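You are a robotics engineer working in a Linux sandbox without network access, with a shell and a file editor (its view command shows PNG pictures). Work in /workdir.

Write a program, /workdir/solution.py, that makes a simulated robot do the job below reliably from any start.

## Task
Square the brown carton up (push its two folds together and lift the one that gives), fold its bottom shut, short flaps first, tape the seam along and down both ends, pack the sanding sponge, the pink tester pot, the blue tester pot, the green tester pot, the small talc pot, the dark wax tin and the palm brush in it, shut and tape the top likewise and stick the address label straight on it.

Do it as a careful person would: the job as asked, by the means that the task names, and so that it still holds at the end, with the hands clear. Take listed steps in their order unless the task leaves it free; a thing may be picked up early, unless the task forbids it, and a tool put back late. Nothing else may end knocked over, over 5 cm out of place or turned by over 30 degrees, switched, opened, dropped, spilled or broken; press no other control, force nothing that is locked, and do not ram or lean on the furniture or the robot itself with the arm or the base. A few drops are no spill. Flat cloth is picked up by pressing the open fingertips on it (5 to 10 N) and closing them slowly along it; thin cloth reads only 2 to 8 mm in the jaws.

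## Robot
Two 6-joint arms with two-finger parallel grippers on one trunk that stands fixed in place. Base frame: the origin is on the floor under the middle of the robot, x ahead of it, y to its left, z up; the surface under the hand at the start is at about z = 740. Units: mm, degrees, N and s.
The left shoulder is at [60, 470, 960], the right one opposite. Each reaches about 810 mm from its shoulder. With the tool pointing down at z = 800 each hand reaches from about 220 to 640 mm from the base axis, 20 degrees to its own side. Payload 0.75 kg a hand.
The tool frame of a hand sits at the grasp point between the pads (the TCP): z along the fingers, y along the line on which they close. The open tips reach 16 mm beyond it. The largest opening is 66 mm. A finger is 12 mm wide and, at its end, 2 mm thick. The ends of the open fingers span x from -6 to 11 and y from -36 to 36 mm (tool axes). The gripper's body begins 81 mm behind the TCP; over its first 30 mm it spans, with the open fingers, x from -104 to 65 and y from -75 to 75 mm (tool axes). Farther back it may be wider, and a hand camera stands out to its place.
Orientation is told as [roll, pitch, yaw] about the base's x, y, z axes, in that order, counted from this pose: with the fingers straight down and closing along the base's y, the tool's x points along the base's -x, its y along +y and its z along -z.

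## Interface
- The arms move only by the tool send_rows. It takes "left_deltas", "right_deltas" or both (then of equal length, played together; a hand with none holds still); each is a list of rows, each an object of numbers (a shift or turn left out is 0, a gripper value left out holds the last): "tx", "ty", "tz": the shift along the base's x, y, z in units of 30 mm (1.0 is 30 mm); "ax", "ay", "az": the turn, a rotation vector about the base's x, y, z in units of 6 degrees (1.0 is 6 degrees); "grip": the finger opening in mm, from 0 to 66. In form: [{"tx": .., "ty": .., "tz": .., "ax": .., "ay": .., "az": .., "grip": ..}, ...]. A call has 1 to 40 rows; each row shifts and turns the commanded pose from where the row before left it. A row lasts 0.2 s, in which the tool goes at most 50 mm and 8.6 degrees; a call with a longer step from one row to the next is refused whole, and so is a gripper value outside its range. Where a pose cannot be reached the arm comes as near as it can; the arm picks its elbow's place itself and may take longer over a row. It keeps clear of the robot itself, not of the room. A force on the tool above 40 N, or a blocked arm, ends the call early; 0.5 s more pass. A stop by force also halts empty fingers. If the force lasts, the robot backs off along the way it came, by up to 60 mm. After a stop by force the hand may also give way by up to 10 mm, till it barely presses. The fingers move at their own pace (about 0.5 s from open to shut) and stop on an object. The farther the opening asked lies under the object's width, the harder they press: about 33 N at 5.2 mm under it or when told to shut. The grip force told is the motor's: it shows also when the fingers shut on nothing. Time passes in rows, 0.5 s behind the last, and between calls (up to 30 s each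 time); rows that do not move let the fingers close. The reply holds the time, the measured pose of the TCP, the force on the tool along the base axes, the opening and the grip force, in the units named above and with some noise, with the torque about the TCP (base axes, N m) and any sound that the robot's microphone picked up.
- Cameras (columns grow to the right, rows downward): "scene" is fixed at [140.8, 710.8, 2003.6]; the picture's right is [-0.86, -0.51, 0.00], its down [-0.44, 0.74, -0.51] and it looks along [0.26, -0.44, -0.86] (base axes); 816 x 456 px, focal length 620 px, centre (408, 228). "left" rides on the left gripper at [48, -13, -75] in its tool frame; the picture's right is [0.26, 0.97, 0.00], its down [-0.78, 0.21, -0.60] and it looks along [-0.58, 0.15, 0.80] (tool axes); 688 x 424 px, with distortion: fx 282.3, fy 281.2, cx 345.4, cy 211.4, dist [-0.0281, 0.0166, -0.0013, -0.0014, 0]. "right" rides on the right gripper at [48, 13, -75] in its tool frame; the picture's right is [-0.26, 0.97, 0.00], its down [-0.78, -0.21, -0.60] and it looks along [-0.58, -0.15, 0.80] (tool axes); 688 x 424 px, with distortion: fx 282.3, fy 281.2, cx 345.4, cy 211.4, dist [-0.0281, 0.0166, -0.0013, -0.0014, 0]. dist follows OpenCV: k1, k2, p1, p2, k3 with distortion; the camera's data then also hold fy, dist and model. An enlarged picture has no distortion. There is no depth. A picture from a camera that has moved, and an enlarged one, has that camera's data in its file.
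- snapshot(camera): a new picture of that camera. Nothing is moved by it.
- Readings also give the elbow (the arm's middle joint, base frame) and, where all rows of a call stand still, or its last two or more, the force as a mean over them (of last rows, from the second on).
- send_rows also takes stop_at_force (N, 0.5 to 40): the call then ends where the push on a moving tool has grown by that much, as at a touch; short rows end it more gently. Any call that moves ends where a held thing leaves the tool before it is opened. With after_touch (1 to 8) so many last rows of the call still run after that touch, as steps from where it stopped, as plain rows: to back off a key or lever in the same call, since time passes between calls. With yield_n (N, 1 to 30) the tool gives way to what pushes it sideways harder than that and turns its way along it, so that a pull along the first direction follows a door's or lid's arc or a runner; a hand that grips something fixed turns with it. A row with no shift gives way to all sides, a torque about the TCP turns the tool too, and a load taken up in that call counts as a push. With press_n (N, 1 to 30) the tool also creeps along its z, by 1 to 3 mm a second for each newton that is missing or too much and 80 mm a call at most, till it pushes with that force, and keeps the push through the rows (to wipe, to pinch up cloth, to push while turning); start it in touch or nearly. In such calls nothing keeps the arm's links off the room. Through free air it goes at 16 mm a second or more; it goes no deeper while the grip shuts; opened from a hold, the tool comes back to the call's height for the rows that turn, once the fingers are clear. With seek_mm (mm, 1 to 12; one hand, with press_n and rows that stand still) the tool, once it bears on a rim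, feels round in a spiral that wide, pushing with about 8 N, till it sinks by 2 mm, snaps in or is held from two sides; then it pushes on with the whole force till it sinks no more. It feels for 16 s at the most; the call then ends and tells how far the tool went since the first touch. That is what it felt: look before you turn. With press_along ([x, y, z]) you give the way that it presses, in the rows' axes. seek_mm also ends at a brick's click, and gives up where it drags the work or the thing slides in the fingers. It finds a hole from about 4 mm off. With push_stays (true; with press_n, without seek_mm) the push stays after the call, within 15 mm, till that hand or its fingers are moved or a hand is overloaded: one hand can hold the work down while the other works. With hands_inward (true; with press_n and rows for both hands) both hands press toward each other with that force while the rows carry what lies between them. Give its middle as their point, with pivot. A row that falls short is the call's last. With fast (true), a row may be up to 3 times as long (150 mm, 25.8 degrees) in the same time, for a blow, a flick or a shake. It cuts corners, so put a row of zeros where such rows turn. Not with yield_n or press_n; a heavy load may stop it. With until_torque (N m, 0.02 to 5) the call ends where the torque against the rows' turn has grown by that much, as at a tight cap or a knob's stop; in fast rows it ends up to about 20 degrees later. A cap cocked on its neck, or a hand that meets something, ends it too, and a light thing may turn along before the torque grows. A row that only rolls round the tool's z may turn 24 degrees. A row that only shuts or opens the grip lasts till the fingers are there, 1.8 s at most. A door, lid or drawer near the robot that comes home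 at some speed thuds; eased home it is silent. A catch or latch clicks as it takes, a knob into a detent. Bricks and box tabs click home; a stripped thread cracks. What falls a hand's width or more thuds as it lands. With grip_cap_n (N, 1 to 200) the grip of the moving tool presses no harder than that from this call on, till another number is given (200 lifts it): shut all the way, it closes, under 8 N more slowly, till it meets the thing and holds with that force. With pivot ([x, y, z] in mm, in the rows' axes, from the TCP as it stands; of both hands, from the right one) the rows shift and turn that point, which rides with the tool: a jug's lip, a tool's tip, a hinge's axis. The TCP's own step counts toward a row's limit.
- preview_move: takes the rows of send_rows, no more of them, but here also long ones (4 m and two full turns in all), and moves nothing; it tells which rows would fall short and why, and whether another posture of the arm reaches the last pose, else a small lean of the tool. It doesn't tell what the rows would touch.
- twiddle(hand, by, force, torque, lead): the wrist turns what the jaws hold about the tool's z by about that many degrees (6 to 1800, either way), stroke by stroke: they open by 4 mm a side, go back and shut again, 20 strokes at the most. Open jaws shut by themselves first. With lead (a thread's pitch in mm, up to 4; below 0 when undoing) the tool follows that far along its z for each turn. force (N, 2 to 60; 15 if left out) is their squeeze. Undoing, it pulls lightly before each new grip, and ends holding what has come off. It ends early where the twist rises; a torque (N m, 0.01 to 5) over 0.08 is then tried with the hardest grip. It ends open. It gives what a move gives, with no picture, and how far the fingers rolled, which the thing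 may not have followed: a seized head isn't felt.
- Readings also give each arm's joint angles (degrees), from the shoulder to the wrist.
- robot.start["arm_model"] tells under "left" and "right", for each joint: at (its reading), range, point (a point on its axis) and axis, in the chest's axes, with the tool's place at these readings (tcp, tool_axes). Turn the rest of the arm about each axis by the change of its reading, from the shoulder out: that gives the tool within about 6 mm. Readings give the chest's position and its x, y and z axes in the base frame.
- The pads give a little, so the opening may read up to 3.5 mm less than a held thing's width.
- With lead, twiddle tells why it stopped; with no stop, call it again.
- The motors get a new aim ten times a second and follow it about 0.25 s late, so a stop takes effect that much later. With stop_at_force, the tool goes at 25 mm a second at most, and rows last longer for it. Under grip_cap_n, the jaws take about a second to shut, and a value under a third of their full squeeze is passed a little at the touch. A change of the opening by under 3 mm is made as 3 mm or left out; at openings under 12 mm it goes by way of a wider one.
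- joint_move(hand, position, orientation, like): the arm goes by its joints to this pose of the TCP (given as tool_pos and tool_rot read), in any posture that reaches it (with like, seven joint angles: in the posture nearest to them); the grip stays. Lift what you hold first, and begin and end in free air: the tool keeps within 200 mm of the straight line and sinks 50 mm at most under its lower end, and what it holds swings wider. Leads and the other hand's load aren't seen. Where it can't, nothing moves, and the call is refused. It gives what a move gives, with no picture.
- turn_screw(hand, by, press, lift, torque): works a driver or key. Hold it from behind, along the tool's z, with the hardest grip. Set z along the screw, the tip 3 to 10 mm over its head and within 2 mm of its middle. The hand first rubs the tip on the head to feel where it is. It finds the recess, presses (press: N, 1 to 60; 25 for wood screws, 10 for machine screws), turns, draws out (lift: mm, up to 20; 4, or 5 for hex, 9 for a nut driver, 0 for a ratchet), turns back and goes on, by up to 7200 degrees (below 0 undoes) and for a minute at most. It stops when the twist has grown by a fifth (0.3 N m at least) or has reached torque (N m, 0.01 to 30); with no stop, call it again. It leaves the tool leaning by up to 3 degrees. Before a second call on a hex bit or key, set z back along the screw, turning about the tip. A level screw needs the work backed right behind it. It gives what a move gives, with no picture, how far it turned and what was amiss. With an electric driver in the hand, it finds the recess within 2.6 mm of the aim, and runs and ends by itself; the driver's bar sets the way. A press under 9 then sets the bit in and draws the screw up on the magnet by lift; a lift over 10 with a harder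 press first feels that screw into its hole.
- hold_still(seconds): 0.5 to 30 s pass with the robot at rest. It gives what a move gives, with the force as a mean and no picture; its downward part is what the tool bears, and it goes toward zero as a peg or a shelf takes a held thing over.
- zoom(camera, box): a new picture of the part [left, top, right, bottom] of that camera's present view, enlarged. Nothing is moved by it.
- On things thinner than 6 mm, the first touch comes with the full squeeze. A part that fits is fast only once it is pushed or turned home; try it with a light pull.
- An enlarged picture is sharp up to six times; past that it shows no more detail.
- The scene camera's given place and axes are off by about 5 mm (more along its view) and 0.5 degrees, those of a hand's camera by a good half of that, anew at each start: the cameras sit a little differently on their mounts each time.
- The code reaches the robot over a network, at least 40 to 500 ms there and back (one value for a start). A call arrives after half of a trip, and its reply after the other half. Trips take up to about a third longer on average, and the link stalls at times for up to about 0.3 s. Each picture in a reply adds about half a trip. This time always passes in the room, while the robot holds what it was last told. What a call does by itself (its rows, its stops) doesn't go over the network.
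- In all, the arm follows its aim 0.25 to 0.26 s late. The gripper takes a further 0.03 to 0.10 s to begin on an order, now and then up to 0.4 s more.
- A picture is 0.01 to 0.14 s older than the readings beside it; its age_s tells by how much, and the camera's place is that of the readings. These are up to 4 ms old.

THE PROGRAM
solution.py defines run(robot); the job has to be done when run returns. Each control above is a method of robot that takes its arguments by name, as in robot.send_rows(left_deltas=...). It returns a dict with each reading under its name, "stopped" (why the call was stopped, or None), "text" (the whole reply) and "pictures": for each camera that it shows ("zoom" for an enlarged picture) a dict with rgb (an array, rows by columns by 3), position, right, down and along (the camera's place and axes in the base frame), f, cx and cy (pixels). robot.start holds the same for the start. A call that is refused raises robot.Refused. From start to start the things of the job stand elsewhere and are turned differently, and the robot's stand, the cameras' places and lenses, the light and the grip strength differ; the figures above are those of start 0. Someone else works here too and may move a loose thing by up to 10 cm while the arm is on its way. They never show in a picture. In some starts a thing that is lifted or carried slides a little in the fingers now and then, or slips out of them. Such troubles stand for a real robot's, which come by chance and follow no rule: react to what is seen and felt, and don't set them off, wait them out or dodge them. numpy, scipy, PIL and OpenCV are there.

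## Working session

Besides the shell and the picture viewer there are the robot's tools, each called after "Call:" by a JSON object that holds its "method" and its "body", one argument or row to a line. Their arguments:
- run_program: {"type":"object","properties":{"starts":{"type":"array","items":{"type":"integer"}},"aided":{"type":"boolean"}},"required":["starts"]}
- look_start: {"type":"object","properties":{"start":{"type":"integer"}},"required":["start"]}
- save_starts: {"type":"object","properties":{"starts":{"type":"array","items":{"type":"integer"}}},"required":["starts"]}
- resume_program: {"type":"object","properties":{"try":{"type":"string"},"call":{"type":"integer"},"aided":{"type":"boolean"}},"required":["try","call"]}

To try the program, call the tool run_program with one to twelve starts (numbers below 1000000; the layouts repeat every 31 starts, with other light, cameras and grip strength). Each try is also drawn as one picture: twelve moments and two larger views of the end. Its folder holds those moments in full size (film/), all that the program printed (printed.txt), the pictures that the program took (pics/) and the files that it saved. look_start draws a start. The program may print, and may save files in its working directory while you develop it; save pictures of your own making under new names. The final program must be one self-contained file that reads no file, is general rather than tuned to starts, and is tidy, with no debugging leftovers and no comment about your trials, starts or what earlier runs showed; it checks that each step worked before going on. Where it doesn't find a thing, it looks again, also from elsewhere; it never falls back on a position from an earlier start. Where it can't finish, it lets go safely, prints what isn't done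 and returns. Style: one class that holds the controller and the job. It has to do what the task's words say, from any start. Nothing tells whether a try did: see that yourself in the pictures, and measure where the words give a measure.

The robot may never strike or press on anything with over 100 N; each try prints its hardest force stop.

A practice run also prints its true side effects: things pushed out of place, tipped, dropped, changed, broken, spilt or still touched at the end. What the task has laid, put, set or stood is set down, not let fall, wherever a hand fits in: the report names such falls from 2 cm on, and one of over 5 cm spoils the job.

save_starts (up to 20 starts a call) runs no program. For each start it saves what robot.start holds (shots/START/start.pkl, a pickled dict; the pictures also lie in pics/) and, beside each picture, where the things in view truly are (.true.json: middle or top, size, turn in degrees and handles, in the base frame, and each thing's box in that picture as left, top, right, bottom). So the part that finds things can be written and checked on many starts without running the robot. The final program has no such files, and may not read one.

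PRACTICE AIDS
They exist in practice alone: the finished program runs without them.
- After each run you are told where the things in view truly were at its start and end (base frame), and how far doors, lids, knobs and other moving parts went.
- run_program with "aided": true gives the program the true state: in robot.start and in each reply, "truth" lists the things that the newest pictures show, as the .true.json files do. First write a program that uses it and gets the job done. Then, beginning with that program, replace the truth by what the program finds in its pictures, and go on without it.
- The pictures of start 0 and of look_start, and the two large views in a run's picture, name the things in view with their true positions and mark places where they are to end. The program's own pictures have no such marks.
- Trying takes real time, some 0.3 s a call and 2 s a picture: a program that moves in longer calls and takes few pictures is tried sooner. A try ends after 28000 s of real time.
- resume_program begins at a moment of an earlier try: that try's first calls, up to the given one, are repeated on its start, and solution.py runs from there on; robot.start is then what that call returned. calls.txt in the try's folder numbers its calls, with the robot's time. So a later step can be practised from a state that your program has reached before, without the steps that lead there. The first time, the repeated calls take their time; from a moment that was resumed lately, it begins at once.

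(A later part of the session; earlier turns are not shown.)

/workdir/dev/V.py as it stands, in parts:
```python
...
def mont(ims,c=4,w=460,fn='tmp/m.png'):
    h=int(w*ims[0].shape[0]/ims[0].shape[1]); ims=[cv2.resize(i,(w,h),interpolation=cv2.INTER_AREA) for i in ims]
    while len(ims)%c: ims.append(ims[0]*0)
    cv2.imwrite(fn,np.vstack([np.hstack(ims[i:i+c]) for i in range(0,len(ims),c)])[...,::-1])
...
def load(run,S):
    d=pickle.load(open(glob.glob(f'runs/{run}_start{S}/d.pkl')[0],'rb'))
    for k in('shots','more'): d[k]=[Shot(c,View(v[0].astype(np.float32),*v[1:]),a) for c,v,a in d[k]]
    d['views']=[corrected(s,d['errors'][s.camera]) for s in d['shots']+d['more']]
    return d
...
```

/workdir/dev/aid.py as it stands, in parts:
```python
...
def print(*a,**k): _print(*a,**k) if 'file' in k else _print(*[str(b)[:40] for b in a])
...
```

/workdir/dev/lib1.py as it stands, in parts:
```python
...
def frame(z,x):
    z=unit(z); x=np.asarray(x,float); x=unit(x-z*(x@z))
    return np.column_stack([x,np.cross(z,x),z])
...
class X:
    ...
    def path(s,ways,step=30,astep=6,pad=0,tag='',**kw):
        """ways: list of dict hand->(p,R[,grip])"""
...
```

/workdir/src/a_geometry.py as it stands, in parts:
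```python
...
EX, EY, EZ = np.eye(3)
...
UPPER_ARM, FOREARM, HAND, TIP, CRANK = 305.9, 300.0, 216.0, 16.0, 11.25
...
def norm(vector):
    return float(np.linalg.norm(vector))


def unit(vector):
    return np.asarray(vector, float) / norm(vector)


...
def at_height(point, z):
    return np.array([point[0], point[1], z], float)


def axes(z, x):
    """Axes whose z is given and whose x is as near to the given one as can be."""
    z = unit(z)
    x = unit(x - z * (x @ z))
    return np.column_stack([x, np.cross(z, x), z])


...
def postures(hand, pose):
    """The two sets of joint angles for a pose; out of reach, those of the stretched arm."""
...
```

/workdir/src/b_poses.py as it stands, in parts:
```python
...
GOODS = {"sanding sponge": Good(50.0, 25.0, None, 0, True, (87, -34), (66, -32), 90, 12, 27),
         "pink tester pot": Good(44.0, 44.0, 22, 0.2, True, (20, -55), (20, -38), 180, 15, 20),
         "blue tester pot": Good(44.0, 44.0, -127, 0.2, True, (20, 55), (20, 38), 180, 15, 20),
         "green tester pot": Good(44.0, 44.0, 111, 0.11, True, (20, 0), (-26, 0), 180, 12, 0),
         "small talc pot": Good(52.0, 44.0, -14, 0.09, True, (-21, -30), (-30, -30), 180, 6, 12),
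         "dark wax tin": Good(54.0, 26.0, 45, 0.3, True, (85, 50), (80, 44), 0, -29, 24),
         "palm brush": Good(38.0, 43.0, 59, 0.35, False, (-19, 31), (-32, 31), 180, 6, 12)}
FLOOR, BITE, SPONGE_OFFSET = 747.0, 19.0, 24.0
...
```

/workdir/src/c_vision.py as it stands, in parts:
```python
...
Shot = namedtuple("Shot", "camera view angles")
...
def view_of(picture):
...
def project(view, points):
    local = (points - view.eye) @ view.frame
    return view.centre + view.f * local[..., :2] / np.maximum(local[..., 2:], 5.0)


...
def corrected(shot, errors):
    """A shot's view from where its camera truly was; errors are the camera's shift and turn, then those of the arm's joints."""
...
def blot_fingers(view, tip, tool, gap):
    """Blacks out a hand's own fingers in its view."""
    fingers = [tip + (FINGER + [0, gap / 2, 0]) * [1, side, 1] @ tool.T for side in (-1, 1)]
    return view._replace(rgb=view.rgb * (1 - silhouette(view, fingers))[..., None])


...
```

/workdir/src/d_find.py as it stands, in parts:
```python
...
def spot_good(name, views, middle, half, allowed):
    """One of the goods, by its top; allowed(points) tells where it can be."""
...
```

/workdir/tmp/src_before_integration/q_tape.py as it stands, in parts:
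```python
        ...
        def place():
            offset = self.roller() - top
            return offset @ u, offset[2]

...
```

```bash
cd /workdir && cat src/d_find.py | sed -n 1,161p
```

```text
def ramp(values, low, high):
    return np.clip((values - low) / (high - low), 0, 1)


def hued(plan, hue, strength):
    """How well each point of a plan has a hue (0 is reddish, 110 green, -130 blue) of at least some strength."""
    red, green, blue = np.moveaxis(plan / (plan.mean(axis=-1, keepdims=True) + 1e-3), -1, 0)
    a, b = red - green, (red + green) / 2 - blue
    return ramp(np.hypot(a, b), strength / 2, strength) * ramp(np.abs(wrap(np.degrees(np.arctan2(b, a)) - hue)), 22, 10)


def lightness(plan):
    """A plan's brightness, with broad shadows taken out."""
    light = plan.mean(axis=-1)
    return light / np.clip(cv2.medianBlur((light * 100).clip(0, 255).astype(np.uint8), 61) / 100, 0.5, 1).astype(np.float32)


def whiteness(plan):
    return ramp(lightness(plan), 1.2, 1.5) * ramp(np.ptp(plan, axis=-1) / (plan.mean(axis=-1) + 1e-3), 0.3, 0.2)


def cover(image, extent, shape, yaw=0.0):
    """The mean of a plan's image over shape(along, across), laid at each of its points."""
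    grid = np.arange(-extent, extent + 1, PLAN_STEP)
    c, s = cos_sin(yaw)
    kernel = shape(grid[:, None] * c + grid * s, grid * c - grid[:, None] * s).astype(np.float32)
    return cv2.filter2D(image.astype(np.float32), -1, kernel / kernel.sum(), borderType=cv2.BORDER_REPLICATE)


def disc(image, inner, outer):
    return cover(image, 60, lambda a, b: (np.hypot(a, b) >= inner) & (np.hypot(a, b) < outer))


def border(image, length, width, inner, outer, yaw):
    """The mean over a band that runs round a rectangle, from inner to outer beyond its edge."""
    def band(a, b):
        beyond = np.maximum(np.abs(a) - length / 2, np.abs(b) - width / 2)
        return (beyond >= inner) & (beyond < outer)

    return cover(image, 2 * int(np.hypot(length, width) / 4 + outer + 2), band, yaw)


Found = namedtuple("Found", "place yaw score")


def best_of(points, score, yaws=(0.0,)):
    """The point of a plan and the yaw at which score(yaw) is highest."""
    maps = [score(yaw) for yaw in yaws]
    k = np.argmax([image.max() for image in maps])
    return Found(points[np.unravel_index(np.argmax(maps[k]), maps[k].shape)], float(yaws[k]), float(maps[k].max()))


def spot_good(name, views, middle, half, allowed):
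    """One of the goods, by its top; allowed(points) tells where it can be."""
    good = GOODS[name]
    points, plan = ground_plan(views, middle, half, TABLE + good.height)
    white, free = whiteness(plan), allowed(points)
    if good.hue is None:
        bluish = np.clip((plan[..., 2] - plan[..., 0]) / (plan.mean(axis=-1) + 1e-3), -0.04, 0.08) * 4
        plain = free * ramp(disc(ramp(np.ptp(plan, axis=-1) / (plan.mean(axis=-1) + 1e-3), 0.15, 0.3), 0, 24), 0.3, 0.1)

        def sponge(yaw):
            ends, sides = (cover(bluish, 54, lambda a, b: (np.abs(np.abs(a) - 35) < 8) & (np.abs(b) < 22), yaw + k) for k in (0, 90))
            return plain * (border(white, 50, 50, -10, 0, yaw) - border(white, 50, 50, 0, 10, yaw) + ends - sides)

        return best_of(points, sponge, np.arange(-90, 90, 6))
    own, radius = hued(plan, good.hue, good.strength), good.width / 2
    if good.banded:
        top, needs = np.maximum(own, white), ramp(disc(own, 0, radius), 0, 0.25) * ramp(disc(white, 0, radius), -0.05, 0.15)
    else:
        top, needs = own, ramp(disc(white, 0, radius), 0.25, 0.1)
    return best_of(points, lambda _: free * needs * (disc(top, 0, radius) - disc(top, radius, radius + 9)))


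def discs(name, found):
    """Middles and radii of discs that cover one of the goods."""
    if GOODS[name].hue is None:
        return [(found.place + side * 22 * heading(found.yaw), 32.0) for side in (-1, 1)]
    return [(found.place, GOODS[name].width / 2)]


def spot_label(views, middle, half, yaw=0.0):
    """The label, lying level at the height of the middle and turned by less than 30 degrees from the yaw."""
    points, plan = ground_plan(views, middle, half, middle[2])
    light, size = np.log(plan.min(axis=-1) + 0.2), (2 * LABEL_HALF, 76)
    return best_of(points, lambda yaw: border(light, *size, -6, 0, yaw) - border(light, *size, 0, 6, yaw), yaw + np.arange(-30, 31, 1.5))


def spot_leaflet(views, middle, half):
    """The middle of the leaflet's lower edge."""
    points, plan = ground_plan(views, middle, half + 260, TABLE)
    white = whiteness(plan)

    def foot(yaw):
        on = cover(white, 260, lambda a, b: (a > 0) & (a < 20) & (np.abs(b) < 210), yaw)
        return on - cover(white, 260, lambda a, b: (np.abs(a) < 20) & (np.abs(b) < 250) & ((a < 0) | (np.abs(b) > 210)), yaw)

    return best_of(points, lambda yaw: foot(yaw) * (np.abs(points - middle)[..., :2].max(axis=-1) < half), np.arange(-12, 13, 2))


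def gun_solids(roller, frame):
    """The gun's roll and handle."""
    return [roller + solid @ frame.T for solid in (cylinder(GUN_ROLL - 25 * EZ, 53.6, 50.0), cuboid(GUN_HANDLE, 64 * EX, 9.2 * EY, 16 * EZ))]


def spot_gun(views, middle, half):
    """The gun's roller as it lies, by the red of its hub and handle."""
    points, plan = ground_plan(views, middle, half, ROLLER_HEIGHT + 25)
    red = hued(plan, 25, 0.3)
    ahead, aside = (GUN_HANDLE - GUN_ROLL)[:2]
    hub = disc(red, 0, 36) - disc(red, 42, 54)
    place, yaw, score = best_of(points, lambda yaw: (hub + cover(red, 200, lambda a, b: (np.abs(a - ahead) < 60) & (np.abs(b - aside) < 12), yaw)) / 2,
                                np.arange(-30, 31, 3))
    return fit_gun(views, place, yaw)._replace(score=score)


def fit_gun(views, roll, yaw):
    def roller(p):
        return at_height(p, ROLLER_HEIGHT) - about_z(p[2]) @ GUN_ROLL

    def stage(p):
        return [Sight(view, gun_solids(roller(p), about_z(p[2])), brownness) for view in views]

    values, shares = max((fit(stage, [*roll[:2], yaw + by], [8, 8, 5], (14, 10, 6, 3, 3)) for by in (-8, 0, 8)), key=lambda pair: pair[1].sum())
    return Found(roller(values), values[2], shares.max())


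def seek_carton(views, guess, radius, turns=(0,)):
    """The carton, shifted and turned to where it best covers what is brown."""
    height = guess.rim[2] + (HALF_WIDTH * cos_sin(guess.skew)[1] if guess.rim[2] == LYING else 0)
    turned = [guess._replace(yaw=guess.yaw + by) for by in turns]
    sought = [seek([Sight(view, solids_of(carton), None) for view in views], looks_brown, height, radius, radius / 12) for carton in turned]
    best = np.argmax([score for _, score in sought])
    return turned[best]._replace(rim=guess.rim + sought[best][0])


def fit_carton(views, guess):
    """The carton as it best fits the views, and the share of its outline that fits."""
    def carton(p):
        return Carton(at_height(p, guess.rim[2]), p[2], p[3], p[4:])

    lying = guess.rim[2] == LYING
    spread = [15, 15, 6, 3 if not lying else 10 if guess.skew > 10 else 0.5] + [0 if lying else 12] * 4
    values, shares = fit(lambda p: [Sight(view, solids_of(carton(p)), brownness) for view in views],
                         [*guess.rim[:2], guess.yaw, guess.skew, *guess.folds], spread, (40, 30, 20, 12, 6, 3, 3))
    return carton(values), float(np.mean(np.sort(shares)[len(shares) // 3:]))


def likeliest(views, cartons):
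    """The number of the carton that covers most brown and least else in the views; the first has the benefit of a doubt."""
    scores = -600.0 * np.sign(np.arange(len(cartons)))
    for view in views:
        light = view.rgb.sum(axis=-1)
        evidence = np.where(brownness(view.rgb) > 0.11, 1.0, -3.0 * (light > 0.7 * np.median(light[light > 30])))
        scale = view.f / norm(cartons[0].rim - view.eye)
        scores += [evidence[silhouette(view, solids_of(carton)) > 0].sum() / scale**2 for carton in cartons]
    return int(np.argmax(scores))
```

```bash
cd /workdir && cat src/n_look.py; for d in runs/083_start* runs/080_start*; do echo -n "$d: "; awk '/=== 7 /{p=1} p' $d/log.txt | grep -E "sc [0-9.]+ err" | grep -vE "gun|label" | sed -e 's/\.\]/]/g; s/\. / /g; s/  */ /g; s/\[ /[/g' | sed -E 's/^ ?[0-9]+ (...)[a-z ]* \[.*err (\[[^]]*\]).*/\1\2/' | tr '\n' ' '; echo; done
```

```text
    # ---- Looking ----

    def shoot(self, camera, middle=None, half=330.0):
        """A picture by a hand's camera or the scene camera, the latter enlarged to the part around a middle."""
        if middle is None:
            reply = self.robot.snapshot(camera=camera)
        else:
            whole = self.overview.view
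            size = np.array(whole.rgb.shape[1::-1])
            part = size * min(2 * half * whole.f / norm(middle - whole.eye) / size[1], 1)
            corner = np.clip(project(whole, middle) - part / 2, 0, size - part)
            reply = self.robot.zoom(camera=camera, box=[int(k) for k in (*corner, *(corner + part))])
        return self.shot_in(reply, camera)

    def shot_in(self, reply, camera):
        view = view_of(reply["pictures"]["zoom" if "zoom" in reply["pictures"] else camera])
        if camera == "scene":
            return Shot(camera, view, None)
        angles = self.read_angles(camera, reply)
        return Shot(camera, blot_fingers(view, *forward(camera, angles), self.gap(camera)), angles)

    def view(self, camera, *part):
        return corrected(self.shoot(camera, *part), self.errors[camera])

    def park(self, *hands):
        self.swing({hand: (np.array([280.0, -SIDE[hand] * 620, 1090.0]), axes(leaning(EX, 15), -EX)) for hand in hands}, dict.fromkeys(hands, 66))

    def viewpoints(self, hand, target, count, near=0, far=260, border=None, sides=(135, 180, 225)):
        """Poses, on a hand's side of a border, from which its camera sees the target: one that leaves the scene camera its view, and others unlike it."""
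        eyes = [np.array([x, -SIDE[hand] * y, z]) for x in (270, 340, 410) for y in range(-50, 701, 60) for z in (1030, 1120)]
        poses, angles, aside, ray = [], [], [], unit(self.overview.view.eye - target)
        for pose in (viewing(hand, eye, target, heading(side)) for eye in eyes if near <= norm((eye - target)[:2]) < far for side in sides):
            q = postures(hand, pose)[0]
            centres, radii = arm_balls(hand, q)
            apart = border is None or (SIDE[hand] * (border - centres[:, 1]) - radii).min() > 10
            if q[4] > 30 and apart and self.ease(hand, [pose], 0, ("goods",) if border is None else ("goods", "arm")) > 30:
                poses.append(pose)
                angles.append(q)
                aside.append(np.linalg.norm(np.cross(centres - target, ray), axis=1).min())
        if not poses:
            return []
        angles = np.array(angles)
        chosen, weighted = [np.argmax(np.minimum(aside, 200) - np.abs(angles[:, 3:6:2]).sum(axis=1))], angles * [2, 2, 1, 1, 1, 0.5]
        while len(chosen) < count:
            chosen.append(np.argmax(np.linalg.norm(weighted[:, None] - weighted[chosen], axis=2).min(axis=1)))
        order = min(permutations(chosen), key=lambda order: np.abs(np.diff([self.goal[hand], *angles[list(order)]], axis=0)).max(axis=1).sum())
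        return [poses[k] for k in order]

    def tour(self, **viewpoints):
        """Pictures by the hands' cameras from their viewpoints."""
        shots = []
        for k in range(max(map(len, viewpoints.values()))):
            poses = {hand: own[k] for hand, own in viewpoints.items() if k < len(own)}
            self.swing(poses, dict.fromkeys(poses, 66))
            shots += [self.shoot(hand) for hand in poses]
        return shots

    def views_of(self, shots):
        return [corrected(shot, self.errors[shot.camera]) for shot in shots]

    def expect(self, carton=None, **changes):
        """Notes how the carton stands now."""
        self.carton = (carton or self.carton)._replace(**changes)
        self.blocks["carton"] = block_round(solids_of(self.carton), about_z(self.carton.yaw))

    def find_carton(self, *otherwise, hands=HANDS):
        """Measures the carton, which is as expected or else differs from that in one of the given ways."""
        guesses = [self.carton] + [self.carton._replace(**changes) for changes in otherwise]
        for count, radius, turns in ((1, 120, (-12, 0, 12)), (2, 240, range(-45, 46, 15)), (3, 240, range(-75, 91, 15))):
            rim = self.carton.rim
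            shots = self.tour(**{hand: self.viewpoints(hand, rim, count, 220, 380, rim[1] if len(hands) > 1 else None) for hand in hands})
            views = self.views_of(shots + [self.shoot("scene", rim, radius + 170)])
            fits = [fit_carton(views, seek_carton(views, guess, radius, turns)) for guess in guesses]
            carton, share = fits[likeliest(views, [carton for carton, _ in fits])]
            self.dev_carton('find', views, guesses, carton, share)
            if share > 0.3 - 0.03 * count:
                self.expect(carton)
                return views
        raise Mishap("the carton is not to be seen")

    def approach(self, way, opening):
        """Brings the hands to way(rim, yaw) beside the carton, and anew if that is moved meanwhile; gives its rim and yaw."""
        for _ in range(3):
            before, poses = self.carton, way(*self.carton[:2])
            self.swing(poses, dict.fromkeys(poses, opening))
            views = [self.view(hand) for hand in poses] + [self.view("scene", before.rim, 280)]
            (seen, share), (same, _) = (fit_carton(views, guess) for guess in (seek_carton(views, before, 120), before))
            self.dev_carton('approach', views, [before], seen, share)
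            seen = (same, seen)[likeliest(views, [same, seen])]
            if norm(seen.rim - before.rim) < 15:
                return before[:2]
            self.expect(seen)
            self.find_carton()
            if norm(self.carton.rim - before.rim) < 8:
                poses = way(*self.carton[:2])
                self.swing(poses, dict.fromkeys(poses, opening))
                return self.carton[:2]
        raise Mishap("the carton does not stay in its place")

    def search(self, what, spot, least, hand, middle, views=()):
        """What spot(views) finds with a high enough score, looking from more and more places."""
        found = None
        for count in (0, 3, 5) if views else (2, 3, 5):
            if count:
                views = [*views, *self.views_of(self.tour(**{hand: self.viewpoints(hand, middle, count, 0, 200 + 30 * count)})), self.view("scene", middle)]
            before, found = found, spot(views)
            self.dev_found(what, found)
            if found.score > least * (0.6 if before and norm(found.place - before.place) < 8 else 1):
                return found
        raise Mishap(f"the {what} is not to be seen")

    # ---- Finding the things ----

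    def look_round(self):
        """Pictures of the flat carton by both hands, and of what lies to either side of it."""
        middle, round_about = self.carton.rim, range(0, 360, 45)
        beside, among = middle + [60, -370, 50], middle + [0, 360, 0]
        self.park("right")
        shots = self.tour(left=self.viewpoints("left", middle, 6, 0, 300, middle[1] - 140, round_about),
                          right=self.viewpoints("right", beside, 4, 0, 220, middle[1] - 140))
        self.swing({"left": self.viewpoints("left", among, 1, 0, 260, middle[1] + 200)[0]})
        shots += self.tour(left=self.viewpoints("left", among, 4, 0, 260, middle[1] + 140),
                           right=self.viewpoints("right", middle, 6, 0, 300, middle[1] + 140, round_about))
        self.park(*HANDS)
        return shots + [self.shoot("scene", middle, 480)]

    def calibrate(self, shots):
        """Finds the errors of joints and cameras from pictures of the flat carton; tells whether they agree."""
        carton = seek_carton(self.views_of(shots), self.carton, 120, (-10, -5, 0, 5, 10))

        def errors(values):
            return dict(zip(("scene", *HANDS), np.split(values[3:], [6, 18])))

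        def lying(values):
            return carton._replace(rim=at_height(values, LYING), yaw=values[2])

        def stage(values):
            solids = solids_of(lying(values))
            return [Sight(corrected(shot, errors(values)[shot.camera]), solids, brownness) for shot in shots]

        arm = [2.0] * 3 + [0.3] * 3 + [1.0, 0.6, 0.7, 3.0, 2.0, 2.0]
        values, shares = fit(stage, [*carton.rim[:2], carton.yaw] + [0] * 30, [15, 15, 3] + [5] * 3 + [0.5] * 3 + arm * 2,
                             (60, 50, 40, 30, 20, 12, 6, 3, 3))
        self.dev_calibration(shots, values, shares)
        self.expect(lying(values))
        if any(sum(share > 0.2 for shot, share in zip(shots, shares) if shot.camera == hand) < 4 for hand in HANDS):
            return False
        for hand in HANDS:
            self.goal[hand] = self.goal[hand] + errors(values)[hand][6:] - self.errors[hand][6:]
        self.errors = errors(values)
        return True

    def find_gun(self, middle, views=()):
        self.note_gun(self.search("tape gun", lambda views: spot_gun(views, middle, 260), 0.5, "right", middle, views))

    def note_gun(self, gun):
        self.gun = gun
        self.blocks["roll"] = upright_block(gun.place + about_z(gun.yaw) @ GUN_ROLL, gun.yaw, 50, 50, 797)
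        self.blocks["gun"] = upright_block(gun.place + about_z(gun.yaw) @ [-135, 15, 0], gun.yaw, 160, 28, 790)

    def find_label(self, middle, views=()):
        self.label = self.search("label", lambda views: spot_label(views, at_height(middle, LABEL_HEIGHT), 170), 0.25, "right", middle, views)
        self.blocks["feeder"] = upright_block(self.label.place + 25 * heading(self.label.yaw), self.label.yaw, 65, 60, LABEL_HEIGHT)

    def may_hold_goods(self, points):
        """Tells of points whether they lie in this job's part of the bench and beside the carton."""
        beside = block_distance(at_height((0, 0), self.blocks["carton"][0][2]) + points.reshape(-1, 3) * [1, 1, 0], self.blocks["carton"]) > 0
        return beside.reshape(points.shape[:-1]) & np.all((points[..., :2] > self.bench[0]) & (points[..., :2] < self.bench[1]), axis=-1)

    def find_good(self, name, views=(), anywhere=False):
        """Looks for one of the goods near its last place and then all over the bench."""
        least = 0.85 if GOODS[name].hue is None else 0.5 if GOODS[name].banded else 0.4

        def spot(views):
            near = None if anywhere else spot_good(name, views, self.goods[name].place, 160, self.may_hold_goods)
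            return near if near and near.score > least else spot_good(name, views, np.mean(self.bench, axis=0), 380, self.may_hold_goods)

        middle = at_height(self.bench[1] - [190, 230], TABLE) if anywhere else self.goods[name].place
        self.goods[name] = self.search(name, spot, least, "left", middle, views)

    def survey(self):
        """Finds the carton, the gun, the label, the leaflet behind them and the goods."""
        views = self.views_of([self.shot_in(self.robot.start, camera) for camera in self.errors])
        self.expect(self.carton or seek_carton(views, Carton(np.array([390.0, 0.0, LYING]), -90.0, 2.0, np.zeros(4)), 200, range(-30, 41, 10)))
        self.dev_log('rough', self.carton)
        shots = self.look_round()
        if not self.calibrate(shots):
            raise Mishap("the flat carton is not to be seen")
        views = self.views_of(shots)
        self.find_gun(self.carton.rim + 290 * heading(self.carton.yaw), views)
        self.gun_home, roll = self.gun, self.blocks["roll"][0]
        above = [view for view in views if norm((view.eye - roll - [30, -150, 0])[:2]) < 270]
        self.find_label(roll + [30, -150, 75], above)
        among = roll + [-50, 640, 0]
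        self.leaflet = self.search("leaflet", lambda views: spot_leaflet(views, roll + [140, 540, 0], 100), 0.25, "left", among, views)
        foot, slope = self.leaflet.place, about_z(self.leaflet.yaw) @ about_y(27)
        self.bench = np.array([[roll[0] - 248, roll[1] + 50], [foot[0] + 25, roll[1] + 820]])
        self.blocks["leaflet"] = (foot + slope @ [100, 290, 150], slope, np.array([100, 500, 150.0]))
        self.blocks["sill"] = upright_block(roll + 427 * EX, 0, 200, 1200, 815)
        self.blocks["back"] = upright_block(roll + 517 * EX, 0, 200, 1200, 2000)
        for name in GOODS:
            self.find_good(name, views, anywhere=True)
runs/083_start0: san[1 -0] pin[5 3] pin[1 -2] pin[5 2] blu[5 1] gre[0 -2] sma[1 -1] dar[5 -1] pal[12 6] 
runs/083_start11: san[5 -3] pin[3 1] blu[6 3] gre[6 2] sma[4 1] dar[4 1] pal[-5 -2] pal[-4 -0] pal[-6 -2] 
runs/083_start13: san[1 -0] pin[-1 -2] blu[4 -0] gre[0 -1] sma[3 -1] dar[1 -1] pal[-5 -4] pal[-4 -2] pal[-6 -4] pal[-6 -3] pal[-6 -3] pal[-4 -1] pal[-6 -3] pal[-5 -1] pal[-7 -3] pal[-5 -0] 
runs/083_start19: san[-4 1] pin[-1 1] blu[-4 -5] gre[-5 3] sma[2 4] sma[-4 2] dar[-6 -3] pal[0 7] pal[-6 -3] pal[2 5] 
runs/083_start3: san[0 -1] pin[0 2] blu[2 18] blu[-0 0] blu[-0 2] gre[3 1] sma[1 0] dar[2 0] pal[-4 -2] 
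runs/083_start4: san[-3 -1] pin[-5 0] blu[-0 3] gre[1 2] sma[0 1] dar[-1 -2] pal[-8 2] 
runs/083_start6: san[-4 1] pin[-1 2] blu[-1 5] gre[-0 4] sma[-2 2] dar[-5 -2] pal[3 4] pal[-5 4] pal[3 6] 
runs/083_start9: san[0 2] pin[4 4] blu[3 4] gre[3 4] sma[-1 1] dar[2 2] pal[3 8] 
runs/080_start0: san[2 -1] pin[4 2] blu[-8 2] blu[2 0] blu[6 2] gre[3 -1] sma[4 0] dar[6 0] pal[-5 3] pal[-1 0] 
runs/080_start1: 
runs/080_start11: 
runs/080_start13: 
runs/080_start15: 
runs/080_start19: 
runs/080_start3: 
runs/080_start4: 
runs/080_start6: 
runs/080_start9: 
```

```bash
cd /workdir && cat src/c_vision.py; cat dev/V.py
```

```text
# ---- Seeing: things are unions of convex solids whose outline is fitted to the edges of a tint in pictures ----

View = namedtuple("View", "rgb eye frame f centre")
Shot = namedtuple("Shot", "camera view angles")
Sight = namedtuple("Sight", "view solids tint")
Carton = namedtuple("Carton", "rim yaw skew folds")
CUBE = np.array([(x, y, z) for x in (-1, 1) for y in (-1, 1) for z in (-1, 1)], float)
RING = np.array([heading(degrees) for degrees in range(0, 360, 15)])
FINGER = np.array([(x, y, 2) for x in (-7, 7) for y in (-1, 5)] + [(x, y, z) for x, z in ((-18, -85), (20, -45)) for y in (0, 45)], float)
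PLAN_STEP = 2.0


def view_of(picture):
    rgb, f, cx, cy = (picture[key] for key in ("rgb", "f", "cx", "cy"))
    if np.any(picture.get("dist", 0)):
        lens = [np.array([[f, 0, cx], [0, fy, cy], [0, 0, 1.0]]) for fy in (picture["fy"], f)]
        rgb = cv2.undistort(rgb, lens[0], np.array(picture["dist"], float), None, lens[1])
    frame = axes(np.array(picture["along"], float), np.array(picture["right"], float))
    return View(cv2.GaussianBlur(rgb.astype(np.float32), (0, 0), 0.7), np.array(picture["position"], float), frame, f, np.array([cx, cy]) - 0.5)


def project(view, points):
    local = (points - view.eye) @ view.frame
    return view.centre + view.f * local[..., :2] / np.maximum(local[..., 2:], 5.0)


def on_plane(view, pixels, z):
    """Where the rays through pixels meet a level plane."""
    rays = np.concatenate([(pixels - view.centre) / view.f, np.ones_like(pixels[..., :1])], axis=-1) @ view.frame.T
    return view.eye + rays * (z - view.eye[2]) / np.minimum(rays[..., 2:], -1e-3)


def sample(image, pixels):
    x, y = (np.atleast_2d(pixels[..., k]).astype(np.float32) for k in (0, 1))
    return cv2.remap(image, x, y, cv2.INTER_LINEAR, borderMode=cv2.BORDER_CONSTANT).reshape(pixels.shape[:-1] + image.shape[2:])


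def brownness(rgb):
    return (rgb[..., 0] - rgb[..., 2]) / (rgb.sum(axis=-1) + 40)


def cuboid(centre, *half_edges):
    return centre + CUBE @ np.array(half_edges)


def cylinder(foot, radius, height):
    return np.vstack([foot + RING * radius, foot + RING * radius + height * EZ])


def hulls(view, solids):
    """For each solid before the camera: the numbers of the corners on its outline, and their pixels."""
    found, first = [], 0
    for solid in solids:
        if ((solid - view.eye) @ view.frame[:, 2]).min() > 20:
            pixels = project(view, solid)
            order = cv2.convexHull(pixels.astype(np.float32), returnPoints=False)[:, 0]
            found.append((first + order, pixels[order]))
        first += len(solid)
    return found


def silhouette(view, solids):
    mask = np.zeros(view.rgb.shape[:2], np.uint8)
    for _, pixels in hulls(view, solids):
        cv2.fillConvexPoly(mask, np.round(pixels * 4).astype(np.int32), 1, shift=2)
    return mask


def outline(view, solids):
    """Points on the solids' outline: two corners, the share of the way between them, and the outward normal in the picture."""
    parts = [np.zeros((0, 7))]
    for numbers, pixels in hulls(view, solids):
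        ends = np.roll(pixels, -1, axis=0)
        lengths = np.linalg.norm(ends - pixels, axis=1) + 1e-6
        passed = np.concatenate([[0], np.cumsum(lengths)])
        along = np.linspace(0, passed[-1], int(np.clip(passed[-1] / 7, 40, 400)), endpoint=False)
        edge = np.searchsorted(passed, along, side="right") - 1
        normals = ((ends - pixels) / lengths[:, None])[edge] @ np.array([[0, -1.0], [1.0, 0]])
        share = (along - passed[edge]) / lengths[edge]
        parts.append(np.column_stack([numbers[edge], np.roll(numbers, -1)[edge], share, normals,
                                      pixels[edge] + (ends - pixels)[edge] * share[:, None]]))
    points = np.vstack(parts)
    if not len(points):
        return points[:, :5]
    return points[sample(1 - silhouette(view, solids), points[:, 5:] + 2.5 * points[:, 3:5]) > 0, :5]


def outline_pixels(sight, points):
    corners, share = np.vstack(sight.solids), points[:, 2:3]
    ends = corners[points[:, :2].astype(int)]
    depths = np.maximum((ends - sight.view.eye) @ sight.view.frame[:, 2], 5.0)
    share = share * depths[:, :1] / (share * depths[:, :1] + (1 - share) * depths[:, 1:])
    return project(sight.view, ends[:, 0] * (1 - share) + ends[:, 1] * share)


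def find_edges(sight, reach):
    """The outline's points near which the tint falls off outward, and how far along its normal each such edge lies."""
    view, solids, tint = sight
    points = outline(view, solids)
    if not len(points):
        return points, np.zeros(0)
    scale = view.f / norm(np.vstack(solids).mean(axis=0) - view.eye)
    span = int(max(3, reach * scale))
    steps = np.arange(-span - 3, span + 4)
    pixels, normals = outline_pixels(sight, points), points[:, 3:]
    colours = sample(view.rgb, pixels[:, None] + steps[:, None] * normals[:, None])
    tints, light = tint(colours), colours.sum(axis=-1)
    fall = (tints[:, :-6] + tints[:, 1:-5] + tints[:, 2:-4] - tints[:, 4:-2] - tints[:, 5:-1] - tints[:, 6:]) / 3
    fair = (tints[:, :-6] > 0.11) & (light[:, 6:] > 0.4 * light[:, :-6])
    best = np.argmax(fall * fair * (1 - 0.4 * np.abs(steps[3:-3]) / span), axis=1)
    rows, best = np.arange(len(points)), np.clip(best, 1, 2 * span - 1)
    before, peak, after = (fall[rows, best + k] for k in (-1, 0, 1))
    good = fair[rows, best] & (peak > 0.07) & (peak >= np.maximum(before, after))
    out = best - span + 0.5 * (after - before) / np.maximum(2 * peak - before - after, 1e-6)
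    return points[good], (np.sum(pixels * normals, axis=1) + out)[good]


def fit(stage, guess, spread, reaches=(30, 20, 12, 6, 3, 3)):
    """The values for which the sights of stage(values) fit their pictures best, and the share of each outline that then fits."""
    guess, spread = np.array(guess, float), np.array(spread, float)
    moved = np.zeros(len(guess))

    def misses(by, edges):
        return [np.sum(outline_pixels(sight, points) * points[:, 3:], axis=1) - seen
                for sight, (points, seen) in zip(stage(guess + by * spread), edges)]

    for reach in reaches:
        edges = [find_edges(sight, reach) for sight in stage(guess + moved * spread)]
        miss = np.concatenate(misses(moved, edges))
        slopes = np.column_stack([np.concatenate(misses(moved + 0.02 * k, edges)) - miss for k in np.eye(len(guess))]) / 0.02
        change = np.zeros(len(guess))
        for width in np.geomspace(max(reach, 2), max(reach / 6, 1), 6):
            weights = 0.5 / (1 + ((miss + slopes @ change) / width) ** 2) ** 2 / max(1, width / 2) ** 2
            change = -np.linalg.solve((slopes.T * weights) @ slopes + np.eye(len(guess)), (slopes.T * weights) @ miss + moved)
        moved += change
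    values = guess + moved * spread
    shares = [np.sum(np.abs(miss) < 2) / max(len(outline(sight.view, sight.solids)), 1)
              for miss, sight in zip(misses(moved, edges), stage(values))]
    return values, np.array(shares)


def carton_solids(centre, frame, skew=90.0, folds=(0.0,) * 8):
    """The carton's walls and flaps; folds are those of the short and then the long flaps, at its lower end and then its upper."""
    u, v, w = frame.T
    slant = u * cos_sin(skew)[0] + v * cos_sin(skew)[1]
    square = np.cross(slant, w)
    walls = [(side * HALF_LENGTH * u, side * square, HALF_WIDTH * slant, HALF_HEIGHT - 3.5) for side in (-1, 1)]
    walls += [(side * HALF_WIDTH * slant, side * v, HALF_LENGTH * u, HALF_HEIGHT) for side in (-1, 1)]
    solids = [cuboid(centre + middle + 1.8 * out, along, 1.8 * out, HALF_HEIGHT * w) for middle, out, along, _ in walls]
    for end, own in ((-w, folds[:4]), (w, folds[4:])):
        for (middle, out, along, height), fold in zip(walls, own):
            c, s = cos_sin(fold)
            reach, face = (end * c - out * s) * FLAP / 2, (out * c + end * s) * 1.8
            solids.append(cuboid(centre + middle + height * end + reach + face, along - 2 * unit(along), face, reach))
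    return solids


def solids_of(carton):
    rim, yaw, skew, folds = carton
    u, v = level_axes(yaw)
    if rim[2] == LYING:
        return carton_solids(rim + (4.5 + HALF_WIDTH * cos_sin(skew)[1]) * EZ, np.column_stack([u, EZ, -v]), skew)
    return carton_solids(rim - HALF_HEIGHT * EZ, about_z(yaw), skew, [0 if rim[2] == INVERTED else 90] * 4 + list(folds))


def seek(sights, evidence, height, radius, step):
    """The level shift of the solids at which they best cover what the evidence speaks for, and its score (up to 1)."""
    grid = np.arange(-radius, radius + 1, step)
    shifts = np.array([(x, y, 0.0) for x in grid for y in grid])
    total, weight = np.zeros(len(shifts)), np.full(len(shifts), 0.3)
    for view, solids, _ in sights:
        mask = silhouette(view, solids)
        if mask.sum() < 30:
            continue
        width = 2 * int(np.clip(np.sqrt(mask.sum()) / 6, 2, 30)) + 1
        image = np.dstack([evidence(view.rgb), np.ones(mask.shape)]).astype(np.float32)
        for region, sign in ((mask, 1), (cv2.dilate(mask, np.ones((width, width), np.uint8)) - mask, -1)):
            pixels = np.argwhere(region)[:, ::-1]
            points = on_plane(view, pixels[np.random.default_rng(0).integers(len(pixels), size=200)], height) if len(pixels) else None
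            if points is not None:
                seen = sample(image, project(view, points + shifts[:, None])).mean(axis=1)
                total += sign * seen[:, 0]
                weight += seen[:, 1] * (sign > 0)
    scores = total / weight
    return shifts[np.argmax(scores)], scores.max()


def looks_brown(rgb):
    return np.clip((brownness(rgb) - 0.09) / 0.07, 0, 1)


def corrected(shot, errors):
    """A shot's view from where its camera truly was; errors are the camera's shift and turn, then those of the arm's joints."""
    view = shot.view
    if shot.camera == "scene":
        return view._replace(eye=view.eye + errors[:3], frame=turn(errors[3:]) @ view.frame)
    (tip, tool), (true_tip, true_tool) = (forward(shot.camera, shot.angles + by) for by in (0, errors[6:]))
    return view._replace(eye=true_tip + true_tool @ (tool.T @ (view.eye - tip) + errors[:3]),
                         frame=true_tool @ turn(errors[3:6]) @ tool.T @ view.frame)


def blot_fingers(view, tip, tool, gap):
    """Blacks out a hand's own fingers in its view."""
    fingers = [tip + (FINGER + [0, gap / 2, 0]) * [1, side, 1] @ tool.T for side in (-1, 1)]
    return view._replace(rgb=view.rgb * (1 - silhouette(view, fingers))[..., None])


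def ground_plan(views, middle, half, z):
    """The points of a level square at a height and what the views show there, in units of the table's colour."""
    grid = np.arange(-half, half + 1, PLAN_STEP)
    points = at_height(middle, z) + grid[:, None, None] * EX + grid[:, None] * EY
    layers = [np.full(points.shape, np.nan)]
    for view in views:
        layer = sample(view.rgb, project(view, points))
        seen = cv2.erode((layer.sum(axis=-1) > 30).astype(np.uint8), np.ones((3, 3), np.uint8)) > 0
        grey = layer[seen & (np.abs(brownness(layer)) < 0.08)]
        if len(grey) > 1000:
            layers.append(np.where(seen[..., None], layer / np.median(grey, axis=0), np.nan))
    layers = np.sort(layers, axis=0)
    count = np.isfinite(layers).sum(axis=0, keepdims=True)
    middles = [np.take_along_axis(layers, np.maximum(k, 0), axis=0)[0] for k in ((count - 1) // 2, count // 2)]
    return points, np.nan_to_num((middles[0] + middles[1]) / 2, nan=1.0).astype(np.float32)
import glob,pickle,sys,json,time
exec(''.join(open(f).read() for f in sorted(glob.glob('src/[a-l]_*.py'))))
np.set_printoptions(precision=2,suppress=True,linewidth=200)
def draw(s,reach=3,scale=1):
    im=s.view.rgb.clip(0,255).astype(np.uint8).copy(); p=outline(s.view,s.solids)
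    if len(p):
        for q in outline_pixels(s,p): cv2.circle(im,tuple(int(round(a)) for a in q),1,(255,0,0),-1)
        p,seen=find_edges(s,reach)
        if len(p):
            q=outline_pixels(s,p); q=q+p[:,3:]*(seen-(q*p[:,3:]).sum(1))[:,None]
            for a in q: cv2.circle(im,tuple(int(round(b)) for b in a),1,(0,255,0),-1)
    return im
def mont(ims,c=4,w=460,fn='tmp/m.png'):
    h=int(w*ims[0].shape[0]/ims[0].shape[1]); ims=[cv2.resize(i,(w,h),interpolation=cv2.INTER_AREA) for i in ims]
    while len(ims)%c: ims.append(ims[0]*0)
    cv2.imwrite(fn,np.vstack([np.hstack(ims[i:i+c]) for i in range(0,len(ims),c)])[...,::-1])
def truth(s):
    T={}
    for f in glob.glob(f'shots/{s}/pics/*.true.json'):
        for t in json.load(open(f))['things']: T[t['name']]=t
    return T
def flat_truth(T):
    i=T['brown carton inside']; u,v=level_axes(i['yaw']); c=np.array(i['top'])+49.5*v+85*u; return np.array([c[0],c[1],i['yaw']])
import os; os.path.exists('tmp/m.png') and os.remove('tmp/m.png')
def load(run,S):
    d=pickle.load(open(glob.glob(f'runs/{run}_start{S}/d.pkl')[0],'rb'))
    for k in('shots','more'): d[k]=[Shot(c,View(v[0].astype(np.float32),*v[1:]),a) for c,v,a in d[k]]
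    d['views']=[corrected(s,d['errors'][s.camera]) for s in d['shots']+d['more']]
    return d
def blotted(d):
    return [v if s.camera=='scene' else corrected(s._replace(view=blot_fingers(s.view,*forward(s.camera,s.angles),66)),d['errors'][s.camera]) for s,v in zip(d['shots']+d['more'],d['views'])]
exec(open('dev/aid.py').read().split('import base64')[0].split('np.set_print')[0]+'cs=cos_sin\n'+'def truebox'+open('dev/aid.py').read().split('def truebox')[1].split('import base64')[0])
def loadv(f):
    d=pickle.load(open(f,'rb')); d['views']=[View(cv2.imdecode(np.frombuffer(v[0],np.uint8),1)[...,::-1].astype(np.float32),*v[1:]) for v in d['views']]
    if 'got' in d: d['got']=Carton(*d['got']); d['guesses']=[Carton(*g) for g in d['guesses']]
    return d
```

```bash
cd /workdir && cat > tmp/br.py <<'E'
import sys,re; sys.path.insert(0,'dev'); from V import *
from PIL import Image
MOUNT=np.column_stack([unit([0.26,0.97,0]),unit([-0.78,0.21,-0.60]),unit([-0.58,0.15,0.80])])
U_,_,V_=np.linalg.svd(MOUNT); MOUNT=U_@V_
cases=[]
for d in sorted(glob.glob('runs/083_start*'))+['runs/080_start0']:
    st=pickle.load(open(d+'/state_13.pkl','rb'))
    L=open(d+'/log.txt').read(); L=L[L.index('=== 13 '):]
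    T=[(int(m[0]),np.array([float(m[1])-float(m[3]),float(m[2])-float(m[4])])) for m in re.findall(r'(\d+)  palm brush \[ *(\d+)\. +(\d+)\.\] 0 sc [\d.]+ err \[ *(-?\d+)\. +(-?\d+)\.\]',L)]
    tm={int(l.split()[0]):float(l.split()[1]) for l in open(d+'/calls.txt') if l[0].isdigit()}
    for f in sorted(glob.glob(d+'/pics/*_left.json')):
        n=int(f.split('/')[-1][:3]); j=json.load(open(f))
        if n not in tm or j['position'][2]>960: continue
        m=[t for t in T if abs(t[0]-tm[n])<1.6]
        if not m: continue
        j['rgb']=np.array(Image.open(f[:-4]+'png').convert('RGB')); v=view_of(j)
        tool=v.frame@MOUNT.T; tip=v.eye-tool@np.array([48,-13,-75-TIP]); q=postures('left',(tip,tool))[0]
        v=corrected(Shot('left',blot_fingers(v,tip,tool,66),q),st['errors']['left'])
        cases.append((d,v,m[0][1],tool))
pickle.dump([(d,tuple(v),t,R) for d,v,t,R in cases],open('tmp/br.pkl','wb'))
ims=[]
for d,v,t,tool in cases:
    out=[]
    for h,r in ((43,19),(34,19),(28,20),(22,21),(16,22)):
        GOODS['palm brush']=GOODS['palm brush']._replace(height=h,width=2*r)
        f=spot_good('palm brush',[v],at_height(t,0),60,lambda p:1.0); e=f.place-at_height(t,f.place[2]); x=unit(at_height(tool[:,0],0)); out.append(f'({e@x:4.0f},{e@np.cross(EZ,x):3.0f} {f.score:.2f})')
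    print(d[5:],'eye',((v.eye-at_height(t,740))@axes(EZ,x)).round(),*out)
    c=project(v,at_height(t,760)).astype(int); ims.append(v.rgb[max(c[1]-70,0):c[1]+70,c[0]-70:c[0]+70].clip(0,255).astype(np.uint8))
mont(ims,6,280)
E
python3 tmp/br.py
```

```text
083_start19 eye [159.  88. 152.] (   8,  7 0.65) (  -6, -1 0.64) ( -16, -5 0.64) ( -24,-10 0.64) ( -33,-15 0.62)
083_start6 eye [150. 109. 156.] (  11, 26 0.18) (  -1, 18 0.20) (  -9, 16 0.20) ( -15, 10 0.20) ( -25,  7 0.19)
```

View /workdir/tmp/m.png

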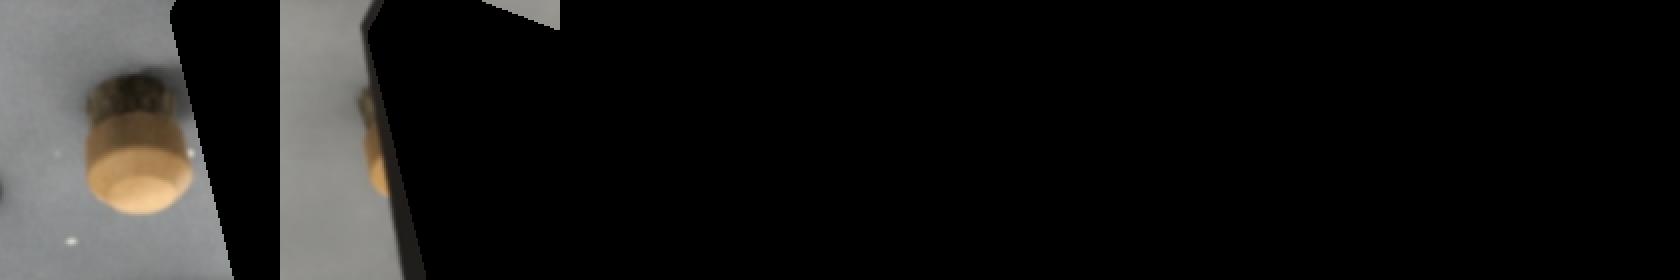

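```bash
cd /workdir && python3 - <<'E'
s=open('tmp/br.py').read()
a=s.index("    tm={int"); b=s.index("        j['rgb']")
s=s[:a]+'''    F=[f for f in sorted(glob.glob(d+'/pics/*.json')) if '/000_' not in f][st['npic']:st['npic']+(45 if '13' in d[-2:] else 16)]
    T=[t for t in T]
    for f in F:
        j=json.load(open(f))
        if 'left' not in f or j['position'][2]>945: continue
        aimed=np.array(j['position'])+np.array(j['along'])*(j['position'][2]-760)/-j['along'][2]
        tool=axes(np.array(j['along']),np.array(j['right']))@MOUNT.T; tip=np.array(j['position'])-tool@np.array([48,-13,-75-TIP])
        m=sorted(T,key=lambda t:norm(t[1]-tip[:2]-[5,2]))
        if norm(m[0][1]-tip[:2])>30: continue
'''+s[b:]
open('tmp/br.py','w').write(s)
E
python3 tmp/br.py
```

```text
083_start0 eye [ 79.  13. 143.] (  13, -1 0.78) (   6, -1 0.74) (   1, -3 0.73) (  -2, -3 0.73) (  -7, -5 0.72)
083_start11 eye [ 65.  16. 151.] (   3,  3 0.84) (  -2,  1 0.81) (  -6,  0 0.79) ( -12, -1 0.78) ( -14, -2 0.77)
083_start11 eye [ 76.  13. 141.] (   6,  1 0.79) (  -4,  1 0.78) ( -10, -1 0.74) ( -14, -2 0.73) ( -18, -1 0.72)
083_start13 eye [ 62.  13. 155.] (   6,  4 0.85) (   0,  2 0.84) (  -4,  2 0.81) (  -8,  0 0.80) ( -10,  0 0.81)
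083_start13 eye [ 64.  11. 151.] (   6,  4 0.85) (   0,  2 0.82) (  -4,  2 0.80) (  -6,  2 0.78) ( -10,  0 0.77)
083_start13 eye [ 67.  12. 152.] (   6,  4 0.85) (   0,  2 0.83) (  -4,  2 0.78) (  -8,  0 0.79) ( -12,  0 0.78)
083_start13 eye [ 65.  10. 150.] (   6,  4 0.85) (   0,  2 0.82) (  -4,  2 0.81) (  -8,  2 0.81) ( -10,  2 0.77)
083_start13 eye [ 65.  11. 151.] (   6,  4 0.85) (   0,  2 0.85) (  -4,  2 0.81) (  -6,  2 0.79) ( -10,  0 0.79)
083_start19 eye [ 50.  18. 153.] (   4,  4 0.88) (  -1,  1 0.87) (  -1,  1 0.84) (  -6, -0 0.87) (  -8, -0 0.83)
083_start19 eye [ 50.  16. 152.] (   6,  3 0.88) (  -1,  1 0.87) (  -1,  1 0.84) (  -6, -0 0.86) (  -8, -0 0.84)
083_start3 eye [ 57.  18. 155.] (   4,  2 0.87) (  -0,  2 0.84) (  -4, -0 0.82) (  -8, -1 0.83) ( -10, -1 0.81)
083_start4 eye [ 56.  17. 151.] (   7,  4 0.87) (   2,  1 0.88) (   0,  0 0.84) (  -4, -0 0.86) (  -6, -1 0.86)
083_start6 eye [ 51.   8. 153.] (   5,  3 0.88) (  -1,  2 0.89) (  -4,  1 0.87) (  -6,  2 0.87) (  -8,  0 0.86)
083_start6 eye [ 56.  16. 154.] (   5,  3 0.86) (  -1,  2 0.86) (  -4,  1 0.84) (  -6, -0 0.83) (  -8,  0 0.83)
083_start9 eye [ 65.   4. 155.] (   9, -2 0.84) (   2, -2 0.83) (  -2, -2 0.83) (  -4, -3 0.82) (  -7, -4 0.82)
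080_start0 eye [ 67.  32. 153.] (   4,  1 0.81) (  -1, -1 0.76) (  -7, -4 0.77) ( -10, -4 0.74) ( -13, -7 0.75)
```

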